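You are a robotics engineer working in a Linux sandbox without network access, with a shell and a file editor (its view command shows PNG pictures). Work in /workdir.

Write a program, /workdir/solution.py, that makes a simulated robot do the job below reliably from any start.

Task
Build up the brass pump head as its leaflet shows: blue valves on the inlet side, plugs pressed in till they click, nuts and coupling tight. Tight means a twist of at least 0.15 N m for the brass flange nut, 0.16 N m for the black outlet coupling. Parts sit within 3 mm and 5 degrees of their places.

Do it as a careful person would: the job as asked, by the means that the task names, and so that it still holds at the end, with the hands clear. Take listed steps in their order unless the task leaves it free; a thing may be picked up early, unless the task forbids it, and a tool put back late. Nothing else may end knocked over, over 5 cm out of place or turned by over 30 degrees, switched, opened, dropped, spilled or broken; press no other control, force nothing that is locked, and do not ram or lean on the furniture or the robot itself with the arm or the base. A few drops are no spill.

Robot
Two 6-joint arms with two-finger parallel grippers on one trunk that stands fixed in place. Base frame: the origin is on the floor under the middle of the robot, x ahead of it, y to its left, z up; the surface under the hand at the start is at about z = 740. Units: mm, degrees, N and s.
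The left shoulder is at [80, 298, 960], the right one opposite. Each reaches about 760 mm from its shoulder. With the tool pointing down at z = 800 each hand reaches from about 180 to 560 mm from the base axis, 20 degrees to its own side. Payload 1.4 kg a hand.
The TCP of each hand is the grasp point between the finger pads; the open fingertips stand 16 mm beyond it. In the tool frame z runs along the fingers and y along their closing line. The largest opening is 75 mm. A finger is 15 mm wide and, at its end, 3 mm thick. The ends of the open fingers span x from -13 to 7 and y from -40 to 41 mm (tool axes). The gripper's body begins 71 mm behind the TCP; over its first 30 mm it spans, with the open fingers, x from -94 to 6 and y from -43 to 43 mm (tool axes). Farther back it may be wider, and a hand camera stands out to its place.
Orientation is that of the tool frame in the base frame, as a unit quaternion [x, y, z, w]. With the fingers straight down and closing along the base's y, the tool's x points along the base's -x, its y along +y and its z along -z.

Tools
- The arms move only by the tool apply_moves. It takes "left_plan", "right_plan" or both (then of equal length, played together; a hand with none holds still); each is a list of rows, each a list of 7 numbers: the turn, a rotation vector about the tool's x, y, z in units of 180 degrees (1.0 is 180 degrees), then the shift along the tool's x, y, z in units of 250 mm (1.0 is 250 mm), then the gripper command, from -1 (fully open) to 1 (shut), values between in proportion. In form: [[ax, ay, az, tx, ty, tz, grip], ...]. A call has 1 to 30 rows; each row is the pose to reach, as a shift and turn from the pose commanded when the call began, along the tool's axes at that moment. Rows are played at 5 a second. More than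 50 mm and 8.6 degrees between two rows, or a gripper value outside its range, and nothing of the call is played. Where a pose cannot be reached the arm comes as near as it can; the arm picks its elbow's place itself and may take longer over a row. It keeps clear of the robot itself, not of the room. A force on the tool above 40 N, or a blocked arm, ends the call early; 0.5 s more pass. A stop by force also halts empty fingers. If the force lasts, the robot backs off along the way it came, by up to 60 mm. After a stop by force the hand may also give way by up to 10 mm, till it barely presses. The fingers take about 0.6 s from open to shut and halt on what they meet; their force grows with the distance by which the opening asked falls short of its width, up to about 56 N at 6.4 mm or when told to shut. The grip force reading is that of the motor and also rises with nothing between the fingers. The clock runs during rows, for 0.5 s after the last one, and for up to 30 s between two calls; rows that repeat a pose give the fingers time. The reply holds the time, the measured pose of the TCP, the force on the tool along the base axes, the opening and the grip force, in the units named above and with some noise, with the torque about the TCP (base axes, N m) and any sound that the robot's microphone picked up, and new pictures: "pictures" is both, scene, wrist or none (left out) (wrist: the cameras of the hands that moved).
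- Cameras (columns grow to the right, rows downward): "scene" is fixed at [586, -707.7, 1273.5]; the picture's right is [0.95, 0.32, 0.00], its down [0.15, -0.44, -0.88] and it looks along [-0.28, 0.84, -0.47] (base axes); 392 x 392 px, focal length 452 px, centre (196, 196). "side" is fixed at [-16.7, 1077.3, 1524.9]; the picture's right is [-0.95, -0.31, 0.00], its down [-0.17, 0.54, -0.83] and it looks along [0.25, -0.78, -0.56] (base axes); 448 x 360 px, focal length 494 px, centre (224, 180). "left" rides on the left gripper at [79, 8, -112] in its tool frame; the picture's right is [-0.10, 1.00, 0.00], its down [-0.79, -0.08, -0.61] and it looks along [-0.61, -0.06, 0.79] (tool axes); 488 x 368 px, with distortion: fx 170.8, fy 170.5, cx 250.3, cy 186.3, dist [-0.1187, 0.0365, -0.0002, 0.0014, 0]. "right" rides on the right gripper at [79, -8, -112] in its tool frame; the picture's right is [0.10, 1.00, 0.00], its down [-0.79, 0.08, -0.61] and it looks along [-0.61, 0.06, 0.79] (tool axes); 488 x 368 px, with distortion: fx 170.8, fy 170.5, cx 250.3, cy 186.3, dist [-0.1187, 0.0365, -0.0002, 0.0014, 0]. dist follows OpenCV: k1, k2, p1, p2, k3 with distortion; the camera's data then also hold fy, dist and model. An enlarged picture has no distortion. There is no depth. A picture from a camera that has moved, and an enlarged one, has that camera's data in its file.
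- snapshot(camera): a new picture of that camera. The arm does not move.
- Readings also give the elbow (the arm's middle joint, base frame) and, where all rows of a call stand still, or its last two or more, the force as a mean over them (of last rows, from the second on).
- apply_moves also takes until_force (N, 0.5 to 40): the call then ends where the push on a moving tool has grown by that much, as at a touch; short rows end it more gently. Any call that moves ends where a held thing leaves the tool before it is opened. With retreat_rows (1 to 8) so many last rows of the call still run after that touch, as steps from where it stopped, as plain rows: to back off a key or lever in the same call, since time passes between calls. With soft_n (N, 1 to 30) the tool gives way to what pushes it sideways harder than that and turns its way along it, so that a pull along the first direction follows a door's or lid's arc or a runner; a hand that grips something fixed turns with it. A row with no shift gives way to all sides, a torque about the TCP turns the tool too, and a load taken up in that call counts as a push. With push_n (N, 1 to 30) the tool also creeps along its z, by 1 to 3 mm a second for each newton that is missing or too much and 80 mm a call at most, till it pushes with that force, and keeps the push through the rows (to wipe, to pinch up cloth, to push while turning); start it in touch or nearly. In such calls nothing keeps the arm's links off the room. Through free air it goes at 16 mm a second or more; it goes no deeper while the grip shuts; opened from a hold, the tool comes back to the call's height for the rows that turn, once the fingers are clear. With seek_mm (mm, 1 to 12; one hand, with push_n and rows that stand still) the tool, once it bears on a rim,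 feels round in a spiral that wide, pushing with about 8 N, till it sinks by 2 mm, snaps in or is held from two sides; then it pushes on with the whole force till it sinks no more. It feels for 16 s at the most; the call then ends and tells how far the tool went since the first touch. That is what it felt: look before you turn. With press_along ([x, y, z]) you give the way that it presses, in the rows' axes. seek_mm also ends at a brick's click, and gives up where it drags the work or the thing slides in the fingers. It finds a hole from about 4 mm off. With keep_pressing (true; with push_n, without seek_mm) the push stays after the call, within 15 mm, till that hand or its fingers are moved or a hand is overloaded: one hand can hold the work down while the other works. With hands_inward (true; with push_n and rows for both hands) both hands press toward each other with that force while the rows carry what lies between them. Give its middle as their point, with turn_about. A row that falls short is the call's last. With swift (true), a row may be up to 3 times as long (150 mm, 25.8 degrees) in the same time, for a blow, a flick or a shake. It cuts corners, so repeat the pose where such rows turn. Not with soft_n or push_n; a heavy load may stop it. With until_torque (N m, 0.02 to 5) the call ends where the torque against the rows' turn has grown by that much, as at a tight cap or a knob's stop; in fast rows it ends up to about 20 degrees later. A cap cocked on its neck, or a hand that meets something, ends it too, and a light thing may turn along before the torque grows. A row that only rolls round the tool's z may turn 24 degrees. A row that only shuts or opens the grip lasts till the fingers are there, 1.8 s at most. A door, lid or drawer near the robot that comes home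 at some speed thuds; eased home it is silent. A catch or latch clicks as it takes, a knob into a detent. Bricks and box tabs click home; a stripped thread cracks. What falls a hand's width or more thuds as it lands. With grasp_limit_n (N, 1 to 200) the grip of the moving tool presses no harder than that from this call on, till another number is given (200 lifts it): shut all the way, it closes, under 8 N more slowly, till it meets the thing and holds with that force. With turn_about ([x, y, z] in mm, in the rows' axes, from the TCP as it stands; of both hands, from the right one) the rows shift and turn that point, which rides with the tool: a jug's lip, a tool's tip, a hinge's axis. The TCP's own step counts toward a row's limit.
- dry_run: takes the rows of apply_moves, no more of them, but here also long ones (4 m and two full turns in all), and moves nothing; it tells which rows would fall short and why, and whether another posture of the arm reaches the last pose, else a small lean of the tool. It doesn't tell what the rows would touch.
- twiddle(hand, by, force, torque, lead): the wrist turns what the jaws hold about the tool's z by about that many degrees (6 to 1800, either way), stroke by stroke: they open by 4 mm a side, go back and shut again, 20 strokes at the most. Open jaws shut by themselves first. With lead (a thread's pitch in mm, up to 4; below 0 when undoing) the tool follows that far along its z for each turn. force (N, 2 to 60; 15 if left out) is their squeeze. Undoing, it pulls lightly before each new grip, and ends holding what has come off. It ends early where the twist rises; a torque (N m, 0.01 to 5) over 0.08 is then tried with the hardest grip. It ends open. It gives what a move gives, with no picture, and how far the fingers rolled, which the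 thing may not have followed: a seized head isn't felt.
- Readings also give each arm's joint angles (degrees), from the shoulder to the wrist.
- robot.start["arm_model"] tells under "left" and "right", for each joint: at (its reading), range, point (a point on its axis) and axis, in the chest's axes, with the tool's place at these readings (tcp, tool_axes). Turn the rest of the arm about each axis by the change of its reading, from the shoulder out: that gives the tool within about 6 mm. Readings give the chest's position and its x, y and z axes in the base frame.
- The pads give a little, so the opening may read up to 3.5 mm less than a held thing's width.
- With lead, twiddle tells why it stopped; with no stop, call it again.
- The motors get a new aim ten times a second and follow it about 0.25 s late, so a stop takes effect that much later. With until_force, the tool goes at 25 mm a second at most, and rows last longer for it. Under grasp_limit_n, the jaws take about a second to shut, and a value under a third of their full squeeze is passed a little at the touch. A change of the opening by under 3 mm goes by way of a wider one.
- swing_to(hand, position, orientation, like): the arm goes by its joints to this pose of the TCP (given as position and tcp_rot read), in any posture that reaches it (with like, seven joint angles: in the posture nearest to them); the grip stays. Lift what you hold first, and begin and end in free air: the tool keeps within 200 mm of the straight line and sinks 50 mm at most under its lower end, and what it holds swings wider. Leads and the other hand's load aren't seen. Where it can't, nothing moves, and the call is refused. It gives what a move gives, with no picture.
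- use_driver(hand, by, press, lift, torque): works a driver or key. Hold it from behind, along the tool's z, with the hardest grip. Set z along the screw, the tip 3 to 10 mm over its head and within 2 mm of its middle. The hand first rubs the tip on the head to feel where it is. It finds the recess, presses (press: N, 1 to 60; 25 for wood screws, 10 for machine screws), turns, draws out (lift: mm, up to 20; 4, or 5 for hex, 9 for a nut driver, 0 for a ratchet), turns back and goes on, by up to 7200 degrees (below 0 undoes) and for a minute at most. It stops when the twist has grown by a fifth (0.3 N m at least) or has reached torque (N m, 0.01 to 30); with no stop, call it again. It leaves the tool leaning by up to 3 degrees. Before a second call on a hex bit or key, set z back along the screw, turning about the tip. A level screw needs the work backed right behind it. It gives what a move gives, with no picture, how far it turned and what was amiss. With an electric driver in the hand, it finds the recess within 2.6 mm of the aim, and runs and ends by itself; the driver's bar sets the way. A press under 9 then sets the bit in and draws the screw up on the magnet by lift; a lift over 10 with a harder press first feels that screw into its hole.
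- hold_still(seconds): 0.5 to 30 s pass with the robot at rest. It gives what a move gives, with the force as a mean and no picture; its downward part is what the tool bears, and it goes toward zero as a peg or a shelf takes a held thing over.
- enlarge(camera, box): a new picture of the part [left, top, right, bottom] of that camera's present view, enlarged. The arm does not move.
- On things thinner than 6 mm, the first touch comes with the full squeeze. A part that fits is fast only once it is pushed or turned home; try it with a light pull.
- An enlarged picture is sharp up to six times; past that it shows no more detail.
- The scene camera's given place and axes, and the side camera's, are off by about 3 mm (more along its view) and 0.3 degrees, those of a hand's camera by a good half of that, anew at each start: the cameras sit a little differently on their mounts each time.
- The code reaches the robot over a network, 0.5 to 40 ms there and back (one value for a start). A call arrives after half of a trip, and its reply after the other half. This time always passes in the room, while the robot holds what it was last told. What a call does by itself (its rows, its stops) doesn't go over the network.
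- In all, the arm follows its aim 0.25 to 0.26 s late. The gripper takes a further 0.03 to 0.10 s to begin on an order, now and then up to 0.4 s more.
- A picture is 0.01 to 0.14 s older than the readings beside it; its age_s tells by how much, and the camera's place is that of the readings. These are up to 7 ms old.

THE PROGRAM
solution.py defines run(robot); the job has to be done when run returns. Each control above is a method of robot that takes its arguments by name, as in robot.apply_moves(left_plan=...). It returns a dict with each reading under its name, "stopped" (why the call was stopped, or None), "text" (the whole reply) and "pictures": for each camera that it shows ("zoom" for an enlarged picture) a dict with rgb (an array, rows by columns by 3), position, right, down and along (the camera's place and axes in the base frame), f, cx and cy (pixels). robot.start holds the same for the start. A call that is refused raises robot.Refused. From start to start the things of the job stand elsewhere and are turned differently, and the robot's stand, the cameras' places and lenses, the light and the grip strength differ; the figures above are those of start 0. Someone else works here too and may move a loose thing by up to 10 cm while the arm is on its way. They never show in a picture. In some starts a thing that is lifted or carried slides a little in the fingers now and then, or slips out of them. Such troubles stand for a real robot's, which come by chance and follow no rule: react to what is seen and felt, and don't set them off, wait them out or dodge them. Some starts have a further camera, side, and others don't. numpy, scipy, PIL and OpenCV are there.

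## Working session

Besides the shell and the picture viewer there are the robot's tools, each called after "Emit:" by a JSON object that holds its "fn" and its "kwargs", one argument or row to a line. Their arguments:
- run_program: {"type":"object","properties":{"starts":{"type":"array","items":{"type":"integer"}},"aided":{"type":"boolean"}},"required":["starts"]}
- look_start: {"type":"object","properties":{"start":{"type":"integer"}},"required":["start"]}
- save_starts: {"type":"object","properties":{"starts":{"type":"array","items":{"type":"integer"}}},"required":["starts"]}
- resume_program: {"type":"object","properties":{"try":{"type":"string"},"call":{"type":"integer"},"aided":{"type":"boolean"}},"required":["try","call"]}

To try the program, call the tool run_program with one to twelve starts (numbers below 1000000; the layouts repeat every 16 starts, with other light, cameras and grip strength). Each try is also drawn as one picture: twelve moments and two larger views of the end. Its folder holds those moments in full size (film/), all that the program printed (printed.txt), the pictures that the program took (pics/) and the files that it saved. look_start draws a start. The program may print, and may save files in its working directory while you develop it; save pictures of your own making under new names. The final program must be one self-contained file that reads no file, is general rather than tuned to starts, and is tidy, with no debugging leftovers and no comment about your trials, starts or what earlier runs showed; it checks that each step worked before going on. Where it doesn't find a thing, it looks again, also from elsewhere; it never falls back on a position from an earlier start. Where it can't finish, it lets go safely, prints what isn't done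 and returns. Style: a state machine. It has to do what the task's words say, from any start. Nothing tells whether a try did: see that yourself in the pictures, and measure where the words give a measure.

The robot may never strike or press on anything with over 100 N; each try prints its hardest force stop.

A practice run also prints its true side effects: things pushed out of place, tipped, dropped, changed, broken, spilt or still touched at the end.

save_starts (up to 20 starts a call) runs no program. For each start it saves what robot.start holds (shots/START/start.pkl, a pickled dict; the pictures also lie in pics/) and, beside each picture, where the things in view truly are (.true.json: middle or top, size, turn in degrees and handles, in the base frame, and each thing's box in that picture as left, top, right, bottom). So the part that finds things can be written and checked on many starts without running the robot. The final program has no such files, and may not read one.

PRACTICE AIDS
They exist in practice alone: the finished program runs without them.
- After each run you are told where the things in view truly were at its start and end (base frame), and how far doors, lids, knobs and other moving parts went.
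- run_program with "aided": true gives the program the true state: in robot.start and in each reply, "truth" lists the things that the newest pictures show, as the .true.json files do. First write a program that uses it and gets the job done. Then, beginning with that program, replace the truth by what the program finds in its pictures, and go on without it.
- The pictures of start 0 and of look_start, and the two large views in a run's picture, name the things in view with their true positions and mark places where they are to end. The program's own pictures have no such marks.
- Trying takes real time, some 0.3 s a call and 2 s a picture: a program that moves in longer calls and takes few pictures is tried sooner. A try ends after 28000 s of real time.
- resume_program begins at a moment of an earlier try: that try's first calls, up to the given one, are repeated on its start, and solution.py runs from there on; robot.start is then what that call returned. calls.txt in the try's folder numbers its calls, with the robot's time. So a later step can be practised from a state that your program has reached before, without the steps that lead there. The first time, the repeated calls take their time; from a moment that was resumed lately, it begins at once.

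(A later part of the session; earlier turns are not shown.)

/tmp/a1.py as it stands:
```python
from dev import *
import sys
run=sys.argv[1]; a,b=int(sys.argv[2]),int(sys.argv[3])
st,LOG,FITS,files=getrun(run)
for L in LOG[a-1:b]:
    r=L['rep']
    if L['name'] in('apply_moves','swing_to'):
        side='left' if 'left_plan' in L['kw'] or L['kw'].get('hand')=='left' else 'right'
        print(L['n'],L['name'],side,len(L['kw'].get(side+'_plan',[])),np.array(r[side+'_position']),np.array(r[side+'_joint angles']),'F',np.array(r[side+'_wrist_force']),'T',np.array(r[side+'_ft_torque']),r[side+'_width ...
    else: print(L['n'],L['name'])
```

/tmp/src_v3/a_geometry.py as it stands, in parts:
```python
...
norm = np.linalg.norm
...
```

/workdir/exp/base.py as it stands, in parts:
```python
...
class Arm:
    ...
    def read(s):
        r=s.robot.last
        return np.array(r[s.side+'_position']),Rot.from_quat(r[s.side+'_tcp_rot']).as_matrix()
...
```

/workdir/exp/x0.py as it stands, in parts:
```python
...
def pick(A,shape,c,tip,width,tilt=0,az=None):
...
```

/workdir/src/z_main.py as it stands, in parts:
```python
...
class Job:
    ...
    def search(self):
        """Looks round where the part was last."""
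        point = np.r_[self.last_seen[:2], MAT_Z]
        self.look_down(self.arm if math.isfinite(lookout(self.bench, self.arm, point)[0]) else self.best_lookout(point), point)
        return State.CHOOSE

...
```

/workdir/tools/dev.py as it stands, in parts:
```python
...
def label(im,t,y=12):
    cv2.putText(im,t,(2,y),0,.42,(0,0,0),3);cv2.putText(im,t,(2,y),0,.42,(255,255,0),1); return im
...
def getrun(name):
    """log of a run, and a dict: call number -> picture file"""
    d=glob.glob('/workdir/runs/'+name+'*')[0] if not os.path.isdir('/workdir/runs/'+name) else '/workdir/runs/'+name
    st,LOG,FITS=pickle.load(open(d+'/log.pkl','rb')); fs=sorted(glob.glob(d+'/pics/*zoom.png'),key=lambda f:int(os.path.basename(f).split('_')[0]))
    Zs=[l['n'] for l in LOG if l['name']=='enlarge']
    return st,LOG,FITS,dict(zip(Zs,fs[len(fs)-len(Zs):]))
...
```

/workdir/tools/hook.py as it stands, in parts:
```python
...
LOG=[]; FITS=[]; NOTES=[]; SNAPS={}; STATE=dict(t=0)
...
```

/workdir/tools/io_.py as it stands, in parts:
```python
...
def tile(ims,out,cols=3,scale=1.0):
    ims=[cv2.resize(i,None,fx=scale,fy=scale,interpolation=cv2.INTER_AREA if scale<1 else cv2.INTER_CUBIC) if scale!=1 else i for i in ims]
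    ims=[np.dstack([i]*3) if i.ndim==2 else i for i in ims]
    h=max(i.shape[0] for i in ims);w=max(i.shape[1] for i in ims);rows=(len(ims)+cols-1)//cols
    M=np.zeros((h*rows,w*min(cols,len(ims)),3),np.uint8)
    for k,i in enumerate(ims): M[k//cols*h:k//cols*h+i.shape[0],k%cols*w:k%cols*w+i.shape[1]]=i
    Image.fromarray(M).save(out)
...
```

```bash
cd /workdir && for s in 72 79; do echo == $s; sed -n '/CHOOSE nut (-27.0, -76/,/CHOOSE nut (-27.0, 76/p' runs/019_start$s/notes.txt | grep -vE "trim|TIGHTEN|wrench|held |plan|identify" | cut -d' ' -f3- | sed 's/apply_moves stopped//; s/the commanded pose.*//' | awk '/start/{printf "%s ",$0; next}{print}' | cut -c1-150 | head -44; done
```

```text
== 72
CHOOSE nut (-27.0, -76.0)
APPROACH
GRASP
  down [0.73 -0.95 -0.26]
  width 17.90
    slid 0.67 [0.2 -0.6 -0. 0.3 -0.5 0.3]
CARRY
  sight 0.74 480 [-1.19 -0.92 0.12]
  peck 0 [-0.98 -0.42 -5.73] [1.9 -0.31] -0.00 -5.73
  seated 0.78 142 [-0.47 -0.15 7.32]
ENGAGE
  strokes left [40. 2.56 -57.44] 7.13
  seated 0.76 162 [-0.61 -0.12 7.47]
  start [-0.8 -1.4 0.] 18.10   stroke 1 False 27.58 [-1.6 -0.8 -0.1] 18.10 [-0.04 -0.05 0.1]
  start [0.7 -0.4 0.7] 18.10   stroke 2 False 59.43 [-1.1 -2.2 0.1] 18.10 [0.01 0. 0.07]
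  start [1.4 -0.2 0.9] 18.10   stroke 3 False 60.02 [-0.9 -2.2 0.3] 18.10 [0.01 -0.02 0.09]
  start [0.9 0.3 0.6] 18.60   stroke 4 False 59.95 [-1.4 -1.8 0.2] 18.10 [0.13 -0.01 0.08]
  start [1.4 -0.1 0.9] 18.30   stroke 5 False 60.55 [-1.1 -2.6 0.2] 18.10 [-0.06 0.02 0.14]
  sight 0.71 423 [0.08 -1.39 -0.13]
  seated 0.77 170 [-0.27 -0.32 6.26]
  start [1.7 -1. 1.8] 18.10   stroke 6 False 58.90 [-0.7 -2.5 1.] 18.10 [0. -0.03 0.09]
  start [1.8 -0.4 2.3] 19.10   stroke 7 False 60.79 [-1.1 -2.2 1.6] 18.00 [-0.07 0.01 0.13]
  start [1.2 -0.1 1.] 18.10   stroke 8 False 59.36 [-1.4 -1.8 0.5] 18.10 [0.07 -0.03 0.11]
  start [1.1 -0.5 1.9] 18.10   stroke 9 False 60.44 [-1.2 -2.2 1.3] 18.10 [0.09 -0.02 0.12]
  start [0.2 -1.7 1.5] 18.10   stroke 10 False 59.01 [-1.5 -1.5 0.9] 18.10 [0.06 -0.02 0.09]
  seated 0.78 169 [-0.32 -0.35 5.16]
  start [0.6 -0.4 1.1] 18.10   stroke 11 False 59.95 [-1.5 -1.6 0.4] 18.10 [-0.01 0.04 0.09]
  start [0.6 -1. 1.8] 18.10   stroke 12 False 59.84 [-1. -1.6 1.2] 18.10 [0.02 -0.02 0.14]
  start [0.3 -1.1 1.9] 18.10   stroke 13 False 60.97 [-1.4 -1.5 1.] 18.00 [-0.01 -0.02 0.08]
  start [1.2 -0.9 1.4] 18.10   stroke 14 False 59.10 [-0.9 -2.3 0.4] 18.00 [0.09 -0.05 0.09]
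  start [0.8 -0.3 1.5] 18.10   stroke 15 False 60.81 [-1.2 -1.8 0.7] 18.00 [-0.03 -0.04 0.1]
  seated 0.78 169 [-0.28 -0.37 4.09]
  start [1.3 0.2 1.2] 19.10   stroke 16 False 59.84 [-1.5 -1.8 0.4] 18.10 [-0.03 0.01 0.13]
  start [0.2 -0.8 1.2] 18.10   stroke 17 False 59.92 [-1.9 -1.3 0.4] 18.10 [-0.01 -0.01 0.07]
  start [0.5 -0.8 1.8] 18.00   stroke 18 False 59.12 [-1.5 -1.4 1.3] 18.10 [0.04 -0.01 0.08]
  start [0.6 0. 1.3] 18.10   stroke 19 False 60.43 [-1.5 -1.2 0.6] 18.10 [-0.01 0.01 0.13]
  start [0.3 -1.6 1.1] 18.10   stroke 20 False 59.21 [-1.6 -1.9 0.5] 18.10 [0.02 -0.01 0.09]
  seated 0.77 161 [-0.31 -0.33 3.08]
  start [0.8 1. 0.7] 23.20   stroke 21 False 60.63 [-1.6 -1.6 0.3] 18.10 [0.04 0.06 0.11]
  start [0.5 -1.2 1.4] 18.10   stroke 22 False 59.47 [-1.9 -1.4 0.6] 18.10 [0.02 0.04 0.1]
  start [0.2 -0.9 0.9] 18.10   stroke 23 False 60.24 [-2.2 -1.1 0.2] 18.10 [0.06 0.04 0.12]
  start [0.2 -0.8 0.9] 18.10   stroke 24 False 59.32 [-2. -0.9 0.1] 18.10 [0.06 0. 0.1]
  start [-0. -1.5 0.9] 19.20   stroke 25 False 59.84 [-2.1 -1.1 0.4] 18.10 [0. 0.03 0.07]
  seated 0.77 169 [-0.41 -0.43 2.12]
== 79
CHOOSE nut (-27.0, -76.0)
APPROACH
GRASP
  down [1.57 -1.4 1.48]
  width 17.90
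    slid 0.61 [-1. 0.4 0.6 -1. 0.5 -1.1]
CARRY
    slid 0.64 [0.1 0.4 -0.2 1.1 -0.5 -0.]
    slid 0.68 [-0.1 -0.4 0.7 -0.1 -0.3 0.1]
  peck 0 [0.19 0.41 -5.48] [0.77 0.39] -0.00 -5.48
  seated 0.74 184 [0.26 -0.17 8.07]
ENGAGE
  strokes right [0. 103.76 -76.24] 3.56
  seated 0.73 175 [0.59 -0.1 8.52]
  start [1. -0.4 0.7] 18.30   stroke 1 False 148.86 [-0.8 -0.2 -0.1] 18.30 [0.12 -0.25 0.08]
  start [-0.4 0.2 -0.5] 24.60   stroke 2 False 179.82 [-0.6 -1.3 -1.2] 17.90 [0.14 -0.21 0.08]
  start [0.9 0.5 -0.9] 18.30   stroke 3 False 179.97 [-0.4 -1.5 -1.5] 17.90 [0.05 -0.23 0.11]
  start [0.4 1.1 -1.4] 24.20   stroke 4 False 179.68 [-0.4 -1.6 -1.4] 17.90 [-0.06 0. 0.1]
  start [0.7 0.6 -0.9] 18.30   stroke 5 False 179.78 [-0.4 -1.4 -1.4] 17.90 [0.07 -0.22 0.12]
  seated 0.70 181 [0.76 0.11 5.1]
  start [0.9 0.8 -0.2] 18.30   stroke 6 False 180.16 [-0.5 -1.3 -0.7] 17.90 [-0.03 0.12 0.07]
  start [0.6 1. -0.6] 18.30   stroke 7 False 180.18 [-0.3 -2.2 -1.3] 17.90 [0.11 -0.4 0.13]
  start [0.2 1. -0.9] 19.90   stroke 8 False 179.65 [-0.1 -2. -1.] 17.90 [-0.06 -0.22 0.08]
  start [0.6 1.3 -0.] 18.30   stroke 9 False 179.83 [-0.3 -1.4 -0.5] 17.90 [0.09 -0.18 0.13]
  start [0.8 0.1 -0.7] 24.20   stroke 10 False 179.64 [-0.5 -1.1 -1.3] 18.30 [0. -0.1 0.09]
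  seated 0.71 179 [0.74 0.11 1.96]
  start [0.3 1. -0.2] 18.30   stroke 11 False 179.83 [0. -1.5 -0.9] 17.90 [0.05 -0.18 0.12]
  start [0.5 0.5 -1.3] 21.10   stroke 12 False 179.51 [-0.2 -1. -2.3] 21.10 [0. -0.07 0.1]
  start [0.5 0.7 -0.5] 18.30   stroke 13 False 179.73 [-0.3 -0.9 -1.2] 17.90 [0.01 -0.13 0.16]
  start [0.2 0.5 -0.5] 24.20    >>  in row 6 (right hand): the torque grew by the amount asked; 
  stroke 14 True 18.79 [1.1 1. -0.2] 18.30 [0.02 -0.01 0.03]
  seated 0.75 166 [0.33 -0.09 0.56]
CHOOSE nut (-27.0, 76.0)
```

```bash
cd /workdir && sed -n '/CHOOSE blue/,$p' runs/019_start67/notes.txt | grep -vE "trim|press" | cut -c1-140 | head -24; echo; tail -42 runs/019_start77/notes.txt | grep -vE "trim|press" | cut -c1-140 | head -14; for k in "blue" "red" "plug" "cover" "jetter"; do echo $k; for r in runs/019_*; do awk -v k="$k" '/CHOOSE/{on=index($0,"CHOOSE " k)} on&&/seated/{gsub(/\]/,"",$8); printf "%s/%s ",$4,$8}' $r/notes.txt | cut -c1-110; echo; done | paste - - ; done
```

```text
[60 66s] CHOOSE blue valve (-27.0, -43.0)
[60 66s]   plan right 5.52 [52. 30. 122. 37. -8. 51.] lean 12
[60 66s] APPROACH
[64 74s]   identify blue valve 0.72 [170.7 -65.3 754.7] tilt 0 heading 0
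[64 74s]   plan right 5.34 [52. 30. 122. 37. -8. 51.] lean 12
[64 74s] GRASP
[66 79s]   down [0.76 1.81 -0.78]
[67 79s]   width 12.20
[69 81s]   held 0.64 [-0.6 1.6 -0. 0.5 -0.3 -0.]
[69 81s]     slid 0.65 [-0.9 1.6 1. 0.5 -0.4 -0.]
[69 81s] CARRY
[71 86s]   held 0.64 [-0.2 0.1 0.1 -0. 0.2 0.]
[71 86s]     slid 0.65 [-0.4 0. 0.6 0. 0.1 -0.]
[73 88s]   held 0.65 [0.2 0.6 -0.2 -0.3 -0.4 -0.]
[73 88s]     slid 0.65 [0.5 0.6 -1.2 -0.3 -0.3 -0.]
[79 99s]   peck 0 [-1.13 -1.53 -11.49] [0.59 0.56] -0.00 -11.49
[82 102s]   sight 0.70 399 [1.38 -0.43 0.17]
[82 102s]   seated 0.63 68 [0.18 -0.23 7.39]
[82 102s] PUSH
[91 113s]   seated 0.64 71 [0.22 -0.43 8.28]
[91 113s] PUSH
[100 124s]   seated 0.65 68 [0. -0.61 8.26]
[100 124s] PUSH
[109 135s]   seated 0.64 73 [0.09 -0.71 9.31]

[184 252s] CARRY
[186 258s]   held 0.72 [0.1 -0.1 -0.2 -0.3 -0.3 -0.]
[186 258s]   sight 0.69 420 [1.48 -0.47 0.42]
[188 260s]   held 0.74 [-0.2 -0.3 -0.4 0.5 -0.3 -0.]
[194 270s]   peck 0 [-1.18 -0.32 -12.72] [0.38 0.71] 0.00 -12.72
[197 273s]   sight 0.68 372 [-1.56 -0.82 -0.26]
[197 273s]   seated 0.76 64 [0.55 0.54 5.95]
[197 273s] PUSH
[206 284s]   seated 0.76 62 [0.55 0.41 4.77]
[206 284s] PUSH
[216 296s]   sight 0.67 342 [1.01 0.67 0.17]
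[216 296s]   seated 0.75 57 [0.56 0.25 3.52]
[216 296s] PUSH
[225 307s]   seated 0.75 60 [0.72 0.28 4.28]
blue
0.77/-0.48 0.78/0.1 0.76/-0.08 	
0.79/-0.24 0.80/-0.28 0.80/-0.32 	
0.78/-0.27 0.82/-0.24 0.79/-0.06 	
0.63/7.39 0.64/8.28 0.65/8.26 0.64/9.31 0.65/8.95 0.65/9.4 0.65/8.42 	
0.70/-0.28 0.62/-0.28 0.79/-0.58 	
0.81/-0.13 0.78/-0.25 0.80/-0.18 	
0.77/-0.27 0.79/0.17 0.75/0.24 	
0.80/-0.21 0.77/0.26 0.79/0.05 	
0.76/1. 0.77/0.81 0.80/-0.34 	
0.76/-0.51 0.74/0.74 0.74/0.54 	
0.75/0.68 0.77/0.15 0.74/0.74 	
0.79/-0.21 0.73/-0.35 0.76/-0. 	
red
0.73/-0.57 0.68/-0.46 0.60/3.68 0.56/4.15 0.55/3.95 0.61/-0.42 	
0.76/-0.1 0.73/-0.57 0.78/-0.39 	
0.74/-0.49 0.75/-0.32 0.62/-0.14 	
	0.75/-0.12 0.75/-0.29 
	0.78/-0.17 0.74/-0.36 0.69/-0.27 
	0.68/-0.51 0.67/-0.17 0.67/1.31 
	0.73/-0.27 0.74/-0.5 0.73/-0.6 
	0.66/-0.24 0.68/-0.64 0.66/0.93 
	0.62/-0.01 0.62/-0.29 0.76/5.95 0.76/4.77 0.75/3.52 0.75/4.28 0.74/4.21 0.74/4.45 0.75/4.24 
	0.76/-0.58 0.70/0.64 0.65/0.76 
	0.73/-0.25 0.66/0.9 0.77/-0.49 
	
plug
0.71/0.46 0.67/0.6 0.68/1.2 0.65/0.27 0.72/0.44 0.69/0.33 	
0.69/0.26 0.71/0.63 0.72/0.63 0.71/0.26 0.71/0.23 0.69/0.33 	
0.74/0.5 0.70/0.49 0.27/-2.32 0.28/-3.83 0.31/-3.63 0.72/0.71 0.71/0.4 0.72/0.39 	
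	
0.70/0.49 0.71/0.43 0.74/0.54 0.66/0.31 0.70/0.23 0.72/0.08 	
0.69/0.83 0.69/1.06 0.70/1.12 0.66/0.45 0.67/0.47 0.64/0.52 	
0.67/0.36 0.72/0.45 0.70/0.36 0.72/0.3 0.71/0.26 0.66/0.21 	
0.70/0.5 0.68/1.17 0.69/0.91 0.66/0.51 0.70/0.28 0.86/2.27 0.86/2.53 0.85/2.09 0.80/1.13 	
	0.68/0.46 0.71/0.66 0.71/0.22 0.69/0.36 0.70/0.19 0.88/-0.51 
	0.73/0.57 0.71/0.54 0.72/0.29 0.71/0.33 0.70/0.3 0.67/1.04 0.66/0.67 0.68/0.19 
	
cover
0.76/-1.6 0.81/-0.7 	
0.78/-1.14 0.71/-0.12 	
	
	0.81/-1.06 0.83/-0.24 
	0.76/-1.28 0.83/-0.91 
	0.79/-0.43 0.82/-0.88 
	0.75/-1.14 0.77/-0.86 
	
0.81/-0.68 0.85/-0.9 	
0.79/-0.14 0.81/-1.68 	
jetter
	
	
	
	
	
0.72/0.62 	
0.75/1.27 	
```

```bash
cd /workdir && cat tools/show.py; grep -n "seated 0.2[78]\|seated 0.31" runs/019_start66/notes.txt; grep "seated 0.60" runs/019_start64/notes.txt | head -1; grep "seated 0.86" runs/019_start76/notes.txt | head -1;  grep "seated 0.88" runs/019_start78/notes.txt | head -1
```

```text
"""./py tools/show.py RUN first last [cols] [size] [cam]: enlarged pictures of a run with their fits"""
from dev import *
d=glob.glob('runs/'+sys.argv[1]+'*')[0]; a,b=int(sys.argv[2]),int(sys.argv[3]); cols=int(sys.argv[4]) if len(sys.argv)>4 else 5; size=int(sys.argv[5]) if len(sys.argv)>5 else 320
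only=sys.argv[6].split(',') if len(sys.argv)>6 else None
st,LOG,FITS=pickle.load(open(d+'/log.pkl','rb')); fs=sorted(glob.glob(d+'/pics/*zoom.png'),key=lambda f:int(os.path.basename(f).split('_')[0])); ims=[]
Zs=[l for l in LOG if l['name']=='enlarge']
for l,f in zip(Zs,fs[len(fs)-len(Zs):]):
    F=[x for x in FITS if x['n']==l['n']]
    if not a<=l['n']<=b or (only and l['kw']['camera'] not in only and not any(x['name'] in only for x in F) and str(l['n']) not in only): continue
    im=np.array(Image.open(f).convert('RGB')); k=size/max(im.shape[:2]); im=cv2.resize(((im/255.)**.75*255).astype(np.uint8),None,fx=k,fy=k,interpolation=cv2.INTER_AREA if k<1 else cv2.INTER_CUBIC)
    F=sorted(F,key=lambda x:-x['support'])[:3]
    for x,c in list(zip(F,[(0,255,255),(255,0,255),(255,128,0)]))[::-1]:
        for p in x['pix']:
            u=((p+.5)*k-.5).round().astype(int)
            if 0<=u[0]<im.shape[1] and 0<=u[1]<im.shape[0]: im[u[1],u[0]]=c
    ims.append(label(im,f"{l['n']} "+' '.join(f"{x['name'][:5]} {x['support']:.2f}" for x in F)))
tile(ims,'view/a.png',cols)
265:[308 412s]   seated 0.27 70 [-0.49 0.03 -2.32]
266:[310 414s]   seated 0.28 64 [-0.41 0.28 -3.83]
267:[312 415s]   seated 0.31 84 [-0.79 0.35 -3.63]
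[187 248s]   seated 0.60 54 [-0.41 0.42 3.68]
[372 494s]   seated 0.86 111 [-0.04 0.05 2.27]
[372 510s]   seated 0.88 81 [0.07 0.15 -0.51]
```

```bash
cd /workdir && cat > tools/pick.py <<'E'
"""./py tools/pick.py OUT cols size RUN:n,n,n ...: chosen enlarged pictures with their fits"""
from dev import *
out,cols,size=sys.argv[1],int(sys.argv[2]),int(sys.argv[3]); ims=[]
for arg in sys.argv[4:]:
    r,ns=arg.split(':'); r=r if '_' in r else os.path.basename(sorted(glob.glob(f'runs/*_start{r}'))[-1]); st,LOG,FITS,FF=getrun(r)
    for n in map(int,ns.split(',')):
        n=max(k for k in FF if k<=n); im=np.array(Image.open(FF[n]).convert('RGB')); k=size/max(im.shape[:2])
        im=cv2.resize(((im/255.)**.75*255).astype(np.uint8),None,fx=k,fy=k,interpolation=cv2.INTER_AREA if k<1 else cv2.INTER_CUBIC)
        F=sorted((x for x in FITS if x['n']==n),key=lambda x:(x['name']=='HEAD',-x['support']))[:3]
        for x,c in list(zip(F,[(0,255,255),(255,0,255),(255,128,0)]))[::-1]:
            for p in x['pix']:
                u=((p+.5)*k-.5).round().astype(int)
                if 0<=u[0]<im.shape[1] and 0<=u[1]<im.shape[0]: im[u[1],u[0]]=c
        ims.append(label(im,f"{r[9:]}:{n} "+' '.join(f"{x['name'][:5]} {x['support']:.2f}" for x in F)))
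tile(ims,f'view/{out}.png',cols)
E
./py tools/pick.py d5 4 420 67:82 77:197 64:187 76:372 66:308,310,312 78:372; sed -n 240,290p runs/019_start66/notes.txt | grep -v trim | cut -c1-130
```

```text
[284 380s]   peck 5 [-0.66 1.07 8.36] [-1.46 5.81] -0.00 8.36
[286 381s]   held 0.59 [0.1 -0. 0.2 0. -0.2 0.]
[286 381s]     slid 0.56 [-0.9 0. -6.8 0.5 -0.2 -0.1]
[291 391s]   peck 6 [2.45 0.17 11.31] [-2.43 6.27] -0.00 11.31
[293 392s]   held 0.48 [-0.2 0.1 -0.1 -0.2 -0.4 -0.]
[293 392s]     slid 0.60 [-1.1 0.2 -10.9 0.6 -0. -0.1]
[299 402s]   peck 7 [-2.19 5.12 -4.14] [-1.52 4.4] -0.00 -4.14
[300 404s]   press 4 51.00 
[301 405s]   press 7 49.69 
[302 406s]   press 10 48.78 
[303 407s]   press 13 48.16 
[304 408s]   press 16 46.84 
[305 409s]   press 19 42.83 
[308 412s]   seated 0.27 70 [-0.49 0.03 -2.32]
[310 414s]   seated 0.28 64 [-0.41 0.28 -3.83]
[312 415s]   seated 0.31 84 [-0.79 0.35 -3.63]
[312 415s] MISHAP the plug isn't in its place
[312 415s] RECOVER
[312 415s] SEARCH
[315 419s] CHOOSE plug (-27.0, 43.0)
[315 419s]   plan left 5.99 [-54. 33. 118. 35. 10. -53.] lean 12
[315 419s] APPROACH
[319 423s]   identify plug 0.47 [173.8 36.9 759.] tilt 74 heading 11
[320 423s]   identify plug 0.61 [175.2 37.1 749.8] tilt 0 heading 0
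[320 423s]   plan left 5.73 [-54. 33. 118. 35. 10. -53.] lean 12
[320 423s] GRASP
[322 430s]   down [1.97 -1.12 0.85]
[323 432s]   width 25.80
[325 433s]   held 0.53 [-0.1 -0.1 -0. -0.3 0.4 -0.]
[325 433s]     slid 0.53 [-0.1 -0.1 -0. -0.4 0.5 -0.]
[325 433s] CARRY
[327 438s]   held 0.59 [-0. 0. -0.1 0. 0. -0.]
[327 438s]     slid 0.58 [0.1 -0. -0.7 -0.2 0.2 -0.]
[329 440s]   held 0.59 [0. 0. -0.1 -0. 0.1 -0.]
[329 440s]     slid 0.59 [0.2 -0. -0.8 -0.1 0.5 0.]
[330 443s]   peck 0 [-0.51 -0.57 19.52] [-0.45 0.35] 0.00 19.52
[333 445s]   held 0.58 [0. -0. -0.1 -0.1 0. 0.]
```

View /workdir/view/d5.png

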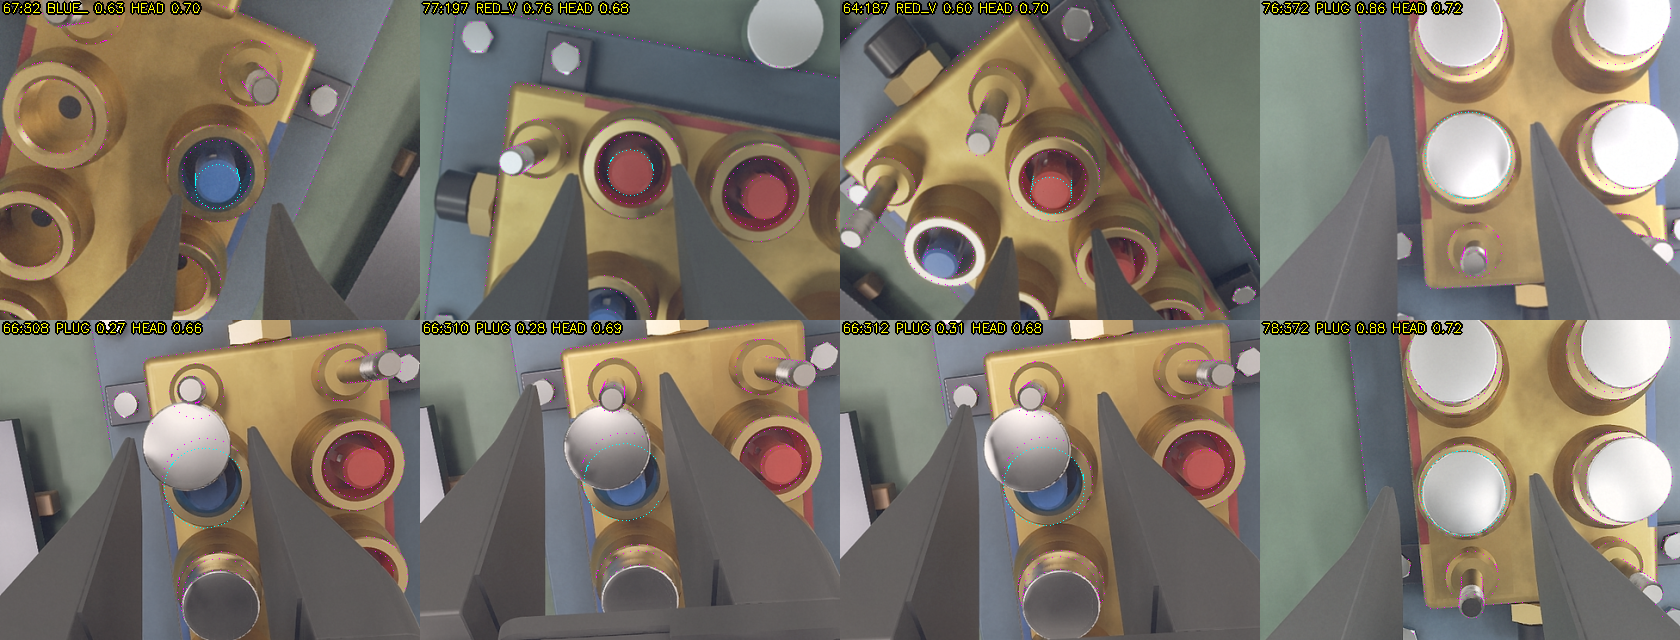

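```bash
cd /workdir && awk '/CHOOSE plug \(-27.0, 43/{n++} n==1' runs/019_start66/notes.txt | head -46 | cut -c1-130; ./py /tmp/a1.py 019_start66 254 266; ./py tools/show.py 019_start66 250 293 5 330 && cp view/a.png view/d6.png
```

```text
[243 323s] CHOOSE plug (-27.0, 43.0)
[243 323s]   plan left 4.99 [-52. 25. 128. 26. 0. -6.] lean 0
[243 323s] APPROACH
[247 327s]   identify plug 0.63 [176. 36.4 749.8] tilt 0 heading 0
[248 327s]   identify plug 0.78 [217.7 100.8 749.8] tilt 0 heading 0
[248 327s]   plan left 4.56 [-52. 25. 128. 26. 0. -6.] lean 0
[248 327s] GRASP
[249 332s]   down [-0.29 -0.19 -0.1]
[250 333s]   width 25.80
[252 335s]   held 0.46 [0.2 -0.2 0. -0.3 -0.6 -0.]
[252 335s]     slid 0.47 [0.3 -0.3 -0.2 -0.4 -0.8 0.]
[252 335s] CARRY
[254 338s]   held 0.53 [-0.1 0.1 -0.2 0.1 0.6 -0.]
[254 338s]     slid 0.65 [6. -5.8 7.1 -19.8 -19. 0.2]
[256 343s]   held 0.54 [0.2 -0.2 0.2 -0.4 -0.4 -0.]
[256 343s]     slid 0.63 [0.6 -0. 5.3 -0.6 -0.8 0.]
[256 343s]   trim [-2.54 4.78 -0.] [-0.35 2.24 -1.7 1.24 -0.44 -0.58]
[257 345s]   trim [-0.36 0.6 -0.] [-0.1 0.26 0.37 0.52 -0.11 -0.25]
[258 347s]   peck 0 [4.14 -2.9 18.37] [-1.92 6.29] -0.00 18.37
[260 348s]   held 0.60 [0.1 -0. 0.4 0.1 0. 0.]
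[260 348s]     slid 0.63 [0.1 0.1 3.2 0.2 0.1 0.]
[260 348s]   trim [0.46 3.65 -0.] [-0.24 0.35 0.76 -1.22 -0.29 -0.13]
[261 350s]   trim [-1.01 5.47 -0.] [-0.06 0.03 0.44 -2.42 1.8 -0.]
[262 352s]   trim [-0.3 -0.17 -0.] [-0.01 0.02 0.98 -3.02 1.88 0.01]
[263 353s]   peck 1 [4.2 -2.55 18.96] [-2.46 3.71] -0.00 18.96
[264 353s]   held 0.60 [-0.1 0.2 0.1 -0. -0.1 0.]
[264 353s]     slid 0.60 [-0. 0.2 0.7 -0. -0.2 0.]
[264 353s]   sight 0.73 511 [1.1 0.4 1.01]
[264 353s]   trim [-0.56 4.94 -0.] [0.3 4.27 1.57 -2.14 2.5 -0.17]
[265 355s]    >> apply_moves left hand out of reach, approached as far as the arm can: row 2 (row 2: joint 4 at its end (1 is at t
[266 355s]   trim [-3.07 13.19 -0.] [0.08 0.02 0.01 -0. 0.01 -0.]
[267 357s]   trim [-2.01 10.93 -0.] [0.09 0.06 0.01 -2.12 1.63 0.]
[268 358s]    >> apply_moves left hand out of reach, approached as far as the arm can: row 1 (row 1: joint 4 at its end (1 is at t
[269 359s]   trim [-1.91 13.38 -0.] [0.01 0.1 0.02 0.02 -0. -0.]
[270 360s]   trim [-2.72 10.26 -0.] [0.05 0.24 0. -2.09 1.42 -0.]
[271 362s]   trim [-1.16 6.27 -0.] [0.1 0.71 -0.11 -3.28 2.66 0.1]
[271 362s]   peck 2 [4.25 1.35 16.79] [-3.08 3.27] -0.00 16.79
[273 364s]   held 0.54 [-0.2 0.1 -0.2 -0. -0. -0.]
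[273 364s]     slid 0.62 [-0.6 0. -8.5 0. -0.2 -0.]
[273 364s]   trim [1.68 6.53 -0.] [-0.06 0.46 -0.4 0.08 -0.23 -0.13]
[274 366s]   trim [4.69 5.96 -0.] [-0.04 0. 0.06 0.12 2.94 -0.11]
[275 368s]   trim [5.7 4.19 -0.] [-0.12 0.05 0.28 0.08 5.05 -0.11]
[275 368s]   peck 3 [7.11 3.98 5.8] [-3.69 3.] -0.00 5.80
[277 369s]   held 0.58 [0.4 -0.1 0.1 0. -0.1 0.]
[277 369s]     slid 0.54 [-0.4 0. -9.4 0.4 -0.2 -0.]
[277 369s]   trim [6.45 9.83 -0.] [-0.18 -0.73 -1.94 1.55 -0.61 -0.11]
254 enlarge
255 apply_moves left 20 [375.2  18.8 835.2] [ 50.8  63.8   0.   46.5  84.2 103.9 -38.5] F [-6.4 10.2  1.1] T [-0.11  0.01 -0.05] 25.8  
256 enlarge
257 apply_moves left 6 [377.4  16.5 834.3] [ 50.8  63.7   0.   46.4  83.4 103.9 -38.5] F [ 4.5 -5.6  0.3] T [-0.11  0.06 -0.02] 25.8  
258 apply_moves left 6 [378.   18.7 831.6] [ 51.3  65.2   0.   45.2  84.6 106.  -38.5] F [-5.5  4.9  9.1] T [-0.15 -0.02 -0.03] 25.8  
259 apply_moves left 3 [378.4  17.2 834.1] [ 51.6  65.3   0.   44.7  84.9 106.6 -38.5] F [ 5.3 -7.7  2.6] T [0.02 0.13 0.04] 25.8  
260 enlarge
261 apply_moves left 6 [377.   20.1 833.7] [ 51.6  65.2   0.   45.3  85.2 106.9 -38.5] F [-0.5  1.1  0.6] T [0.11 0.01 0.  ] 25.8  
262 apply_moves left 6 [377.6  15.1 833.7] [ 51.6  65.2   0.   44.6  84.7 106.1 -38.5] F [-1.9  2.9  0.7] T [ 0.09 -0.01 -0.03] 25.8  
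263 apply_moves left 6 [378.3  18.9 831.8] [ 52.   67.3   0.   42.5  86.9 108.2 -38.6] F [-5.1  5.4 10.1] T [-0.15 -0.01  0.  ] 25.8  
264 enlarge
265 apply_moves left 7 [375.7  28.3 829.7] [ 52.   67.2   0.   44.4  87.5 109.6 -38.6] F [ 3.3 -4.3 -0.4] T [-0.04  0.04  0.07] 25.8  
266 swing_to left 0 [375.4  27.8 829.9] [ 52.1  67.2   0.   44.4  87.5 109.6 -38.6] F [ 1.1 -2.4 -1. ] T [ 0.07  0.04 -0.01] 25.8  
```

View /workdir/view/d6.png

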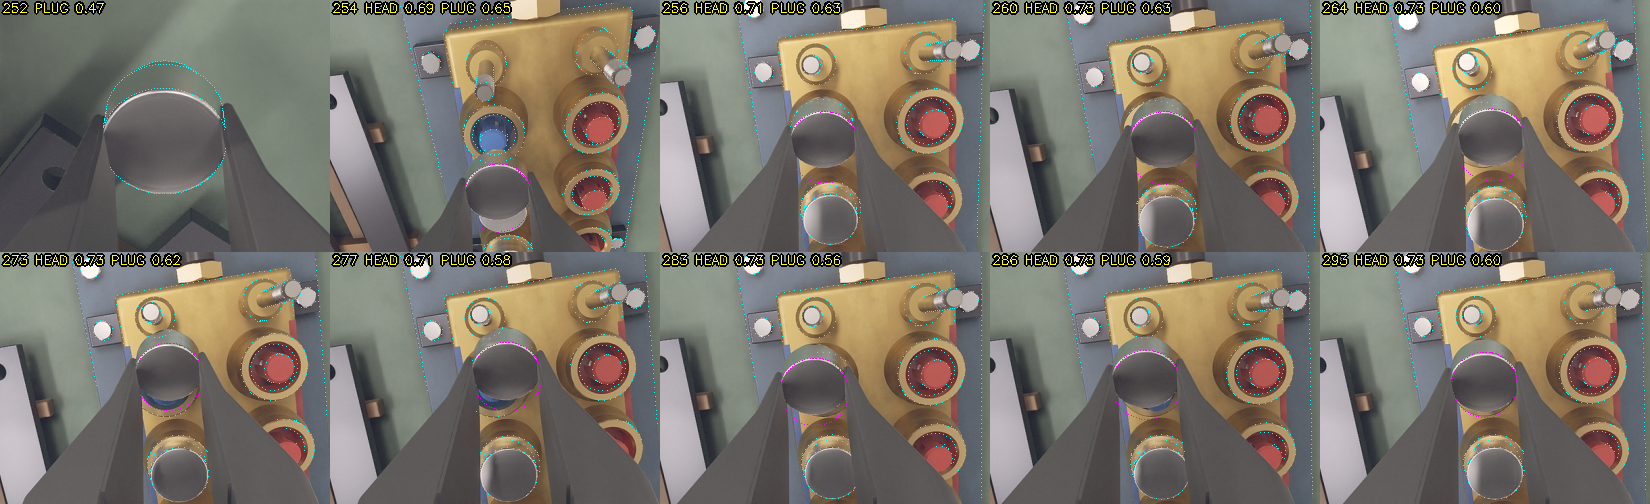

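```bash
cd /workdir && cat > /tmp/b5.py <<'E'
import re,glob,sys,numpy as np,collections
S=collections.defaultdict(list); P=collections.defaultdict(list)
for f in sorted(glob.glob(f'/workdir/runs/{sys.argv[1]}_*/notes.txt')):
    kind=None; L=open(f).read().split('\n'); n=0; last=None
    for i,l in enumerate(L):
        m=re.search(r'CHOOSE ([a-z ]+)',l)
        if m: kind=m[1].strip(); n=0
        m=re.search(r'peck (\d+)',l)
        if m and not any('peck' in x for x in L[i+1:i+12] if 'CHOOSE' not in ''.join(L[i+1:i+12]).split('peck')[0]): P[kind].append(int(m[1]))
        m=re.search(r'  held ([\d.]+) \[(.*)\]',l)
        if m:
            n+=1; a=float(m[1]); t=np.array(m[2].split(),float); S[kind,min(n,2)].append(a); m2=re.search(r'slid ([\d.]+) \[(.*)\]',L[i+1])
            took=m2 and float(m2[1])>a+.06
            if (took or np.linalg.norm(t[:3])>2.5 or a<.45) and not(f.endswith('66/notes.txt') and kind=='plug'): print(f[-12:-10],l.split()[0],kind,n,'prev',last,'now',a,t,*(('SLID',m2[1],m2[2]) if took else ()))
            last=float(m2[1]) if took else a
for k in S: print(k,len(S[k]),np.percentile(S[k],[5,50,95]).round(2))
for k in P: print(k,np.bincount(P[k]))
E
python3 /tmp/b5.py 019 | cut -c1-150
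```

```text
64 [288 plug 2 prev 0.47 now 0.51 [-0.1 -0.  -0.3 -0.4  0.3 -0. ] SLID 0.60 6.6 -1.3 10. -7.3 -26.5 0.
64 [358 plug 2 prev 0.48 now 0.5 [-0.1  0.  -0.3 -0.1  0.3 -0. ] SLID 0.58 5.6 -5. 9.4 -20.1 -20.5 0.1
64 [691 nut 1 prev 0.75 now 0.32 [ 0.4 -0.8  0.1  0.   0.9 -0. ]
65 [1022 nut 1 prev 0.77 now 0.42 [-0.   0.9 -0.1  0.4  0.2 -0.3] SLID 0.49 -0.9 0.9 -3.2 -0.1 9.5 -0.
65 [1024 nut 2 prev 0.49 now 0.7 [ 0.3  0.1  0.4 -0.3 -1.   0.1] SLID 0.78 2.9 0.2 1.5 0. -8.8 0.1
72 [898 nut 1 prev 0.8 now 0.57 [-0.5 -0.1  0.6 -0.3  0.   0.3] SLID 0.64 -4.3 -0.3 1.2 -0.3 0.2 0.3
72 [920 nut 1 prev 0.64 now 0.43 [-0.6  0.5 -0.9  2.5  1.1  0.1] SLID 0.54 -0.3 -0.1 -2.8 6.9 5.1 1.3
73 [244 plug 1 prev 0.59 now 0.43 [ 0.1  0.3 -0.4  0.   0.4 -0. ]
73 [268 plug 1 prev 0.56 now 0.44 [ 0.   0.5 -0.2  0.1 -0.2  0. ]
73 [677 nut 1 prev 0.77 now 0.25 [-1.2 -0.4 -0.2 -0.2  0.4  0.5]
73 [1145 nut 1 prev 0.67 now 0.32 [ 0.2 -0.2 -1.1 -0.1  0.2  0.2] SLID 0.48 -0.6 1.3 -2.5 -0.2 7.9 -0.5
73 [1172 nut 1 prev 0.48 now 0.25 [ 0.2 -0.1  0.2  0.2  0.9  0.1]
76 [253 plug 1 prev 0.58 now 0.43 [ 0.6  1.5  0.1  0.4  0.3 -0. ]
76 [976 nut 1 prev 0.76 now 0.37 [ 1.3 -0.6 -0.1  0.6 -0.  -0.4] SLID 0.73 1.1 -0.8 -1.8 0.3 0.4 -0.5
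78 [510 nut 1 prev 0.81 now 0.58 [-0.9  1.5  1.2 -0.4  0.5  0.3] SLID 0.71 -0.9 1.8 1. -0.2 0.3 0.9
79 [178 red valve 1 prev 0.74 now 0.24 [-0.1  1.2 -0.   0.5  0.2 -0. ]
79 [515 cover 1 prev 0.76 now 0.56 [ 1.1 -0.7 -1.3 -0.9 -0.5 -0.9] SLID 0.71 0.2 1.8 -3. -4.4 18.9 -2.
79 [843 nut 1 prev 0.72 now 0.29 [ 1.9  0.8  1.1  0.4 -0.2  0. ] SLID 0.37 3.2 0.9 2.5 0.8 -19.6 0.8
79 [845 nut 2 prev 0.37 now 0.61 [ 2.4  0.9  1.5 -0.1  0.4 -0.1]
('blue valve', 1) 34 [0.6  0.69 0.73]
('blue valve', 2) 70 [0.61 0.7  0.76]
('red valve', 1) 34 [0.51 0.68 0.73]
('red valve', 2) 68 [0.69 0.74 0.78]
('plug', 1) 63 [0.45 0.52 0.59]
('plug', 2) 257 [0.51 0.58 0.67]
('cover', 1) 19 [0.67 0.77 0.82]
('cover', 2) 36 [0.7  0.75 0.8 ]
('nut', 1) 66 [0.32 0.65 0.76]
('nut', 2) 238 [0.67 0.73 0.8 ]
('jetter', 1) 2 [0.66 0.67 0.68]
('jetter', 2) 4 [0.66 0.7  0.75]
('coupling', 1) 2 [0.52 0.54 0.57]
('coupling', 2) 8 [0.59 0.61 0.66]
blue valve [33  0  1]
red valve [29  2  1]
plug [34 12  5  2  1  0  0  3  0  0  0  7]
cover [13  2  1]
nut [22  2  0  2  0  0  0  0  0  0  0 11]
jetter [2]
coupling [0 0 2]
```

```bash
cd /workdir && ./py tools/pick.py d7 6 280 64:687,691,693 79:174,178,180 79:839,843,845 73:673,677,679 72:916,920,922 65:1018,1022,1024; for a in 64:691 79:178 79:843 73:677 72:920; do grep -B7 -A3 "^\[${a#*:} .*held" runs/019_start${a%:*}/notes.txt | grep -vE "GRASP|CARRY|APPR" | cut -c1-110; echo; done
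```

```text
[679 1059s]   plan left 4.91 [-65. 52. 81. 49. 3. -67.] lean 0
[686 1072s]   identify nut 0.69 [191.6 -110.9 746.9] tilt 0 heading -1
[686 1072s]   plan left 4.47 [-66. 52. 80. 49. 3. -63.] lean 0
[688 1078s]   down [1.06 -1.07 0.97]
[689 1079s]   width 18.10
[691 1081s]   held 0.32 [0.4 -0.8 0.1 0. 0.9 -0.]
[691 1081s]     slid 0.33 [-0.1 -0.9 -0.1 -0.2 3.2 0.2]
[693 1084s]   held 0.63 [0.3 -0.9 0.4 -0.1 0.4 -0.]

[172 235s]   identify red valve 0.85 [211.8 10.2 754.6] tilt 0 heading 0
[172 235s]   plan right 4.79 [63. 32. 113. 29. 9. 47.] lean 10
[174 241s]    >> apply_moves right hand out of reach, approached as far as the arm can: row 8 (row 8: the arm 
[175 242s]   down [-0.14 0.48 5.81]
[176 243s]   width 12.50
[178 244s]   held 0.24 [-0.1 1.2 -0. 0.5 0.2 -0.]
[178 244s]     slid 0.25 [8.8 2.5 2.5 4.9 -22.2 -0.]
[180 247s]   held 0.72 [0. 1.2 -0.1 -0.2 -0.1 -0.]

[834 1320s]   plan right 4.71 [-28. 16. 148. 18. 3. -49.] lean 0
[838 1325s]   identify nut 0.76 [203.5 -421.8 746.9] tilt 0 heading 18
[838 1325s]   plan right 4.30 [-28. 15. 148. 17. 3. -47.] lean 0
[840 1330s]   down [2.88 -0.97 0.61]
[841 1331s]   width 20.70
[843 1333s]   held 0.29 [1.9 0.8 1.1 0.4 -0.2 0.]
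[843 1333s]     slid 0.37 [3.2 0.9 2.5 0.8 -19.6 0.8]
[845 1336s]   held 0.61 [2.4 0.9 1.5 -0.1 0.4 -0.1]

[670 1031s]   identify nut 0.58 [399.6 -280.2 757.2] tilt 85 heading 28
[671 1031s]   identify nut 0.56 [401. -279.6 753.7] tilt 93 heading -158
[671 1031s]   plan right 9.82 [-3. 26. 156. -48. -19. -20.] lean 50
[673 1041s]   down [-2.73 -0.41 7.65]
[675 1043s]   width 20.90
[677 1045s]   held 0.25 [-1.2 -0.4 -0.2 -0.2 0.4 0.5]
[677 1045s]     slid 0.26 [-1.6 -0.2 -1.2 0.8 3.7 1.1]
[677 1045s] SET_DOWN
[677 1045s]   spot [387.69 -296.76 761.91] 5.34 lean 34.40 tilt 7.02

[909 1366s]   plan left 6.15 [-36. 27. 149. -44. 18. 13.] lean 50
[916 1377s]   identify nut 0.77 [334. 52.5 746.7] tilt 0 heading 0
[916 1377s]   plan left 5.55 [-36. 27. 150. -46. 18. 13.] lean 50
[917 1383s]   down [1.76 1.27 1.41]
[918 1384s]   width 17.80
[920 1386s]   held 0.43 [-0.6 0.5 -0.9 2.5 1.1 0.1]
[920 1386s]     slid 0.54 [-0.3 -0.1 -2.8 6.9 5.1 1.3]
[922 1389s]   held 0.76 [0.2 -0.2 0.1 -0.2 -0.4 -0.1]
```

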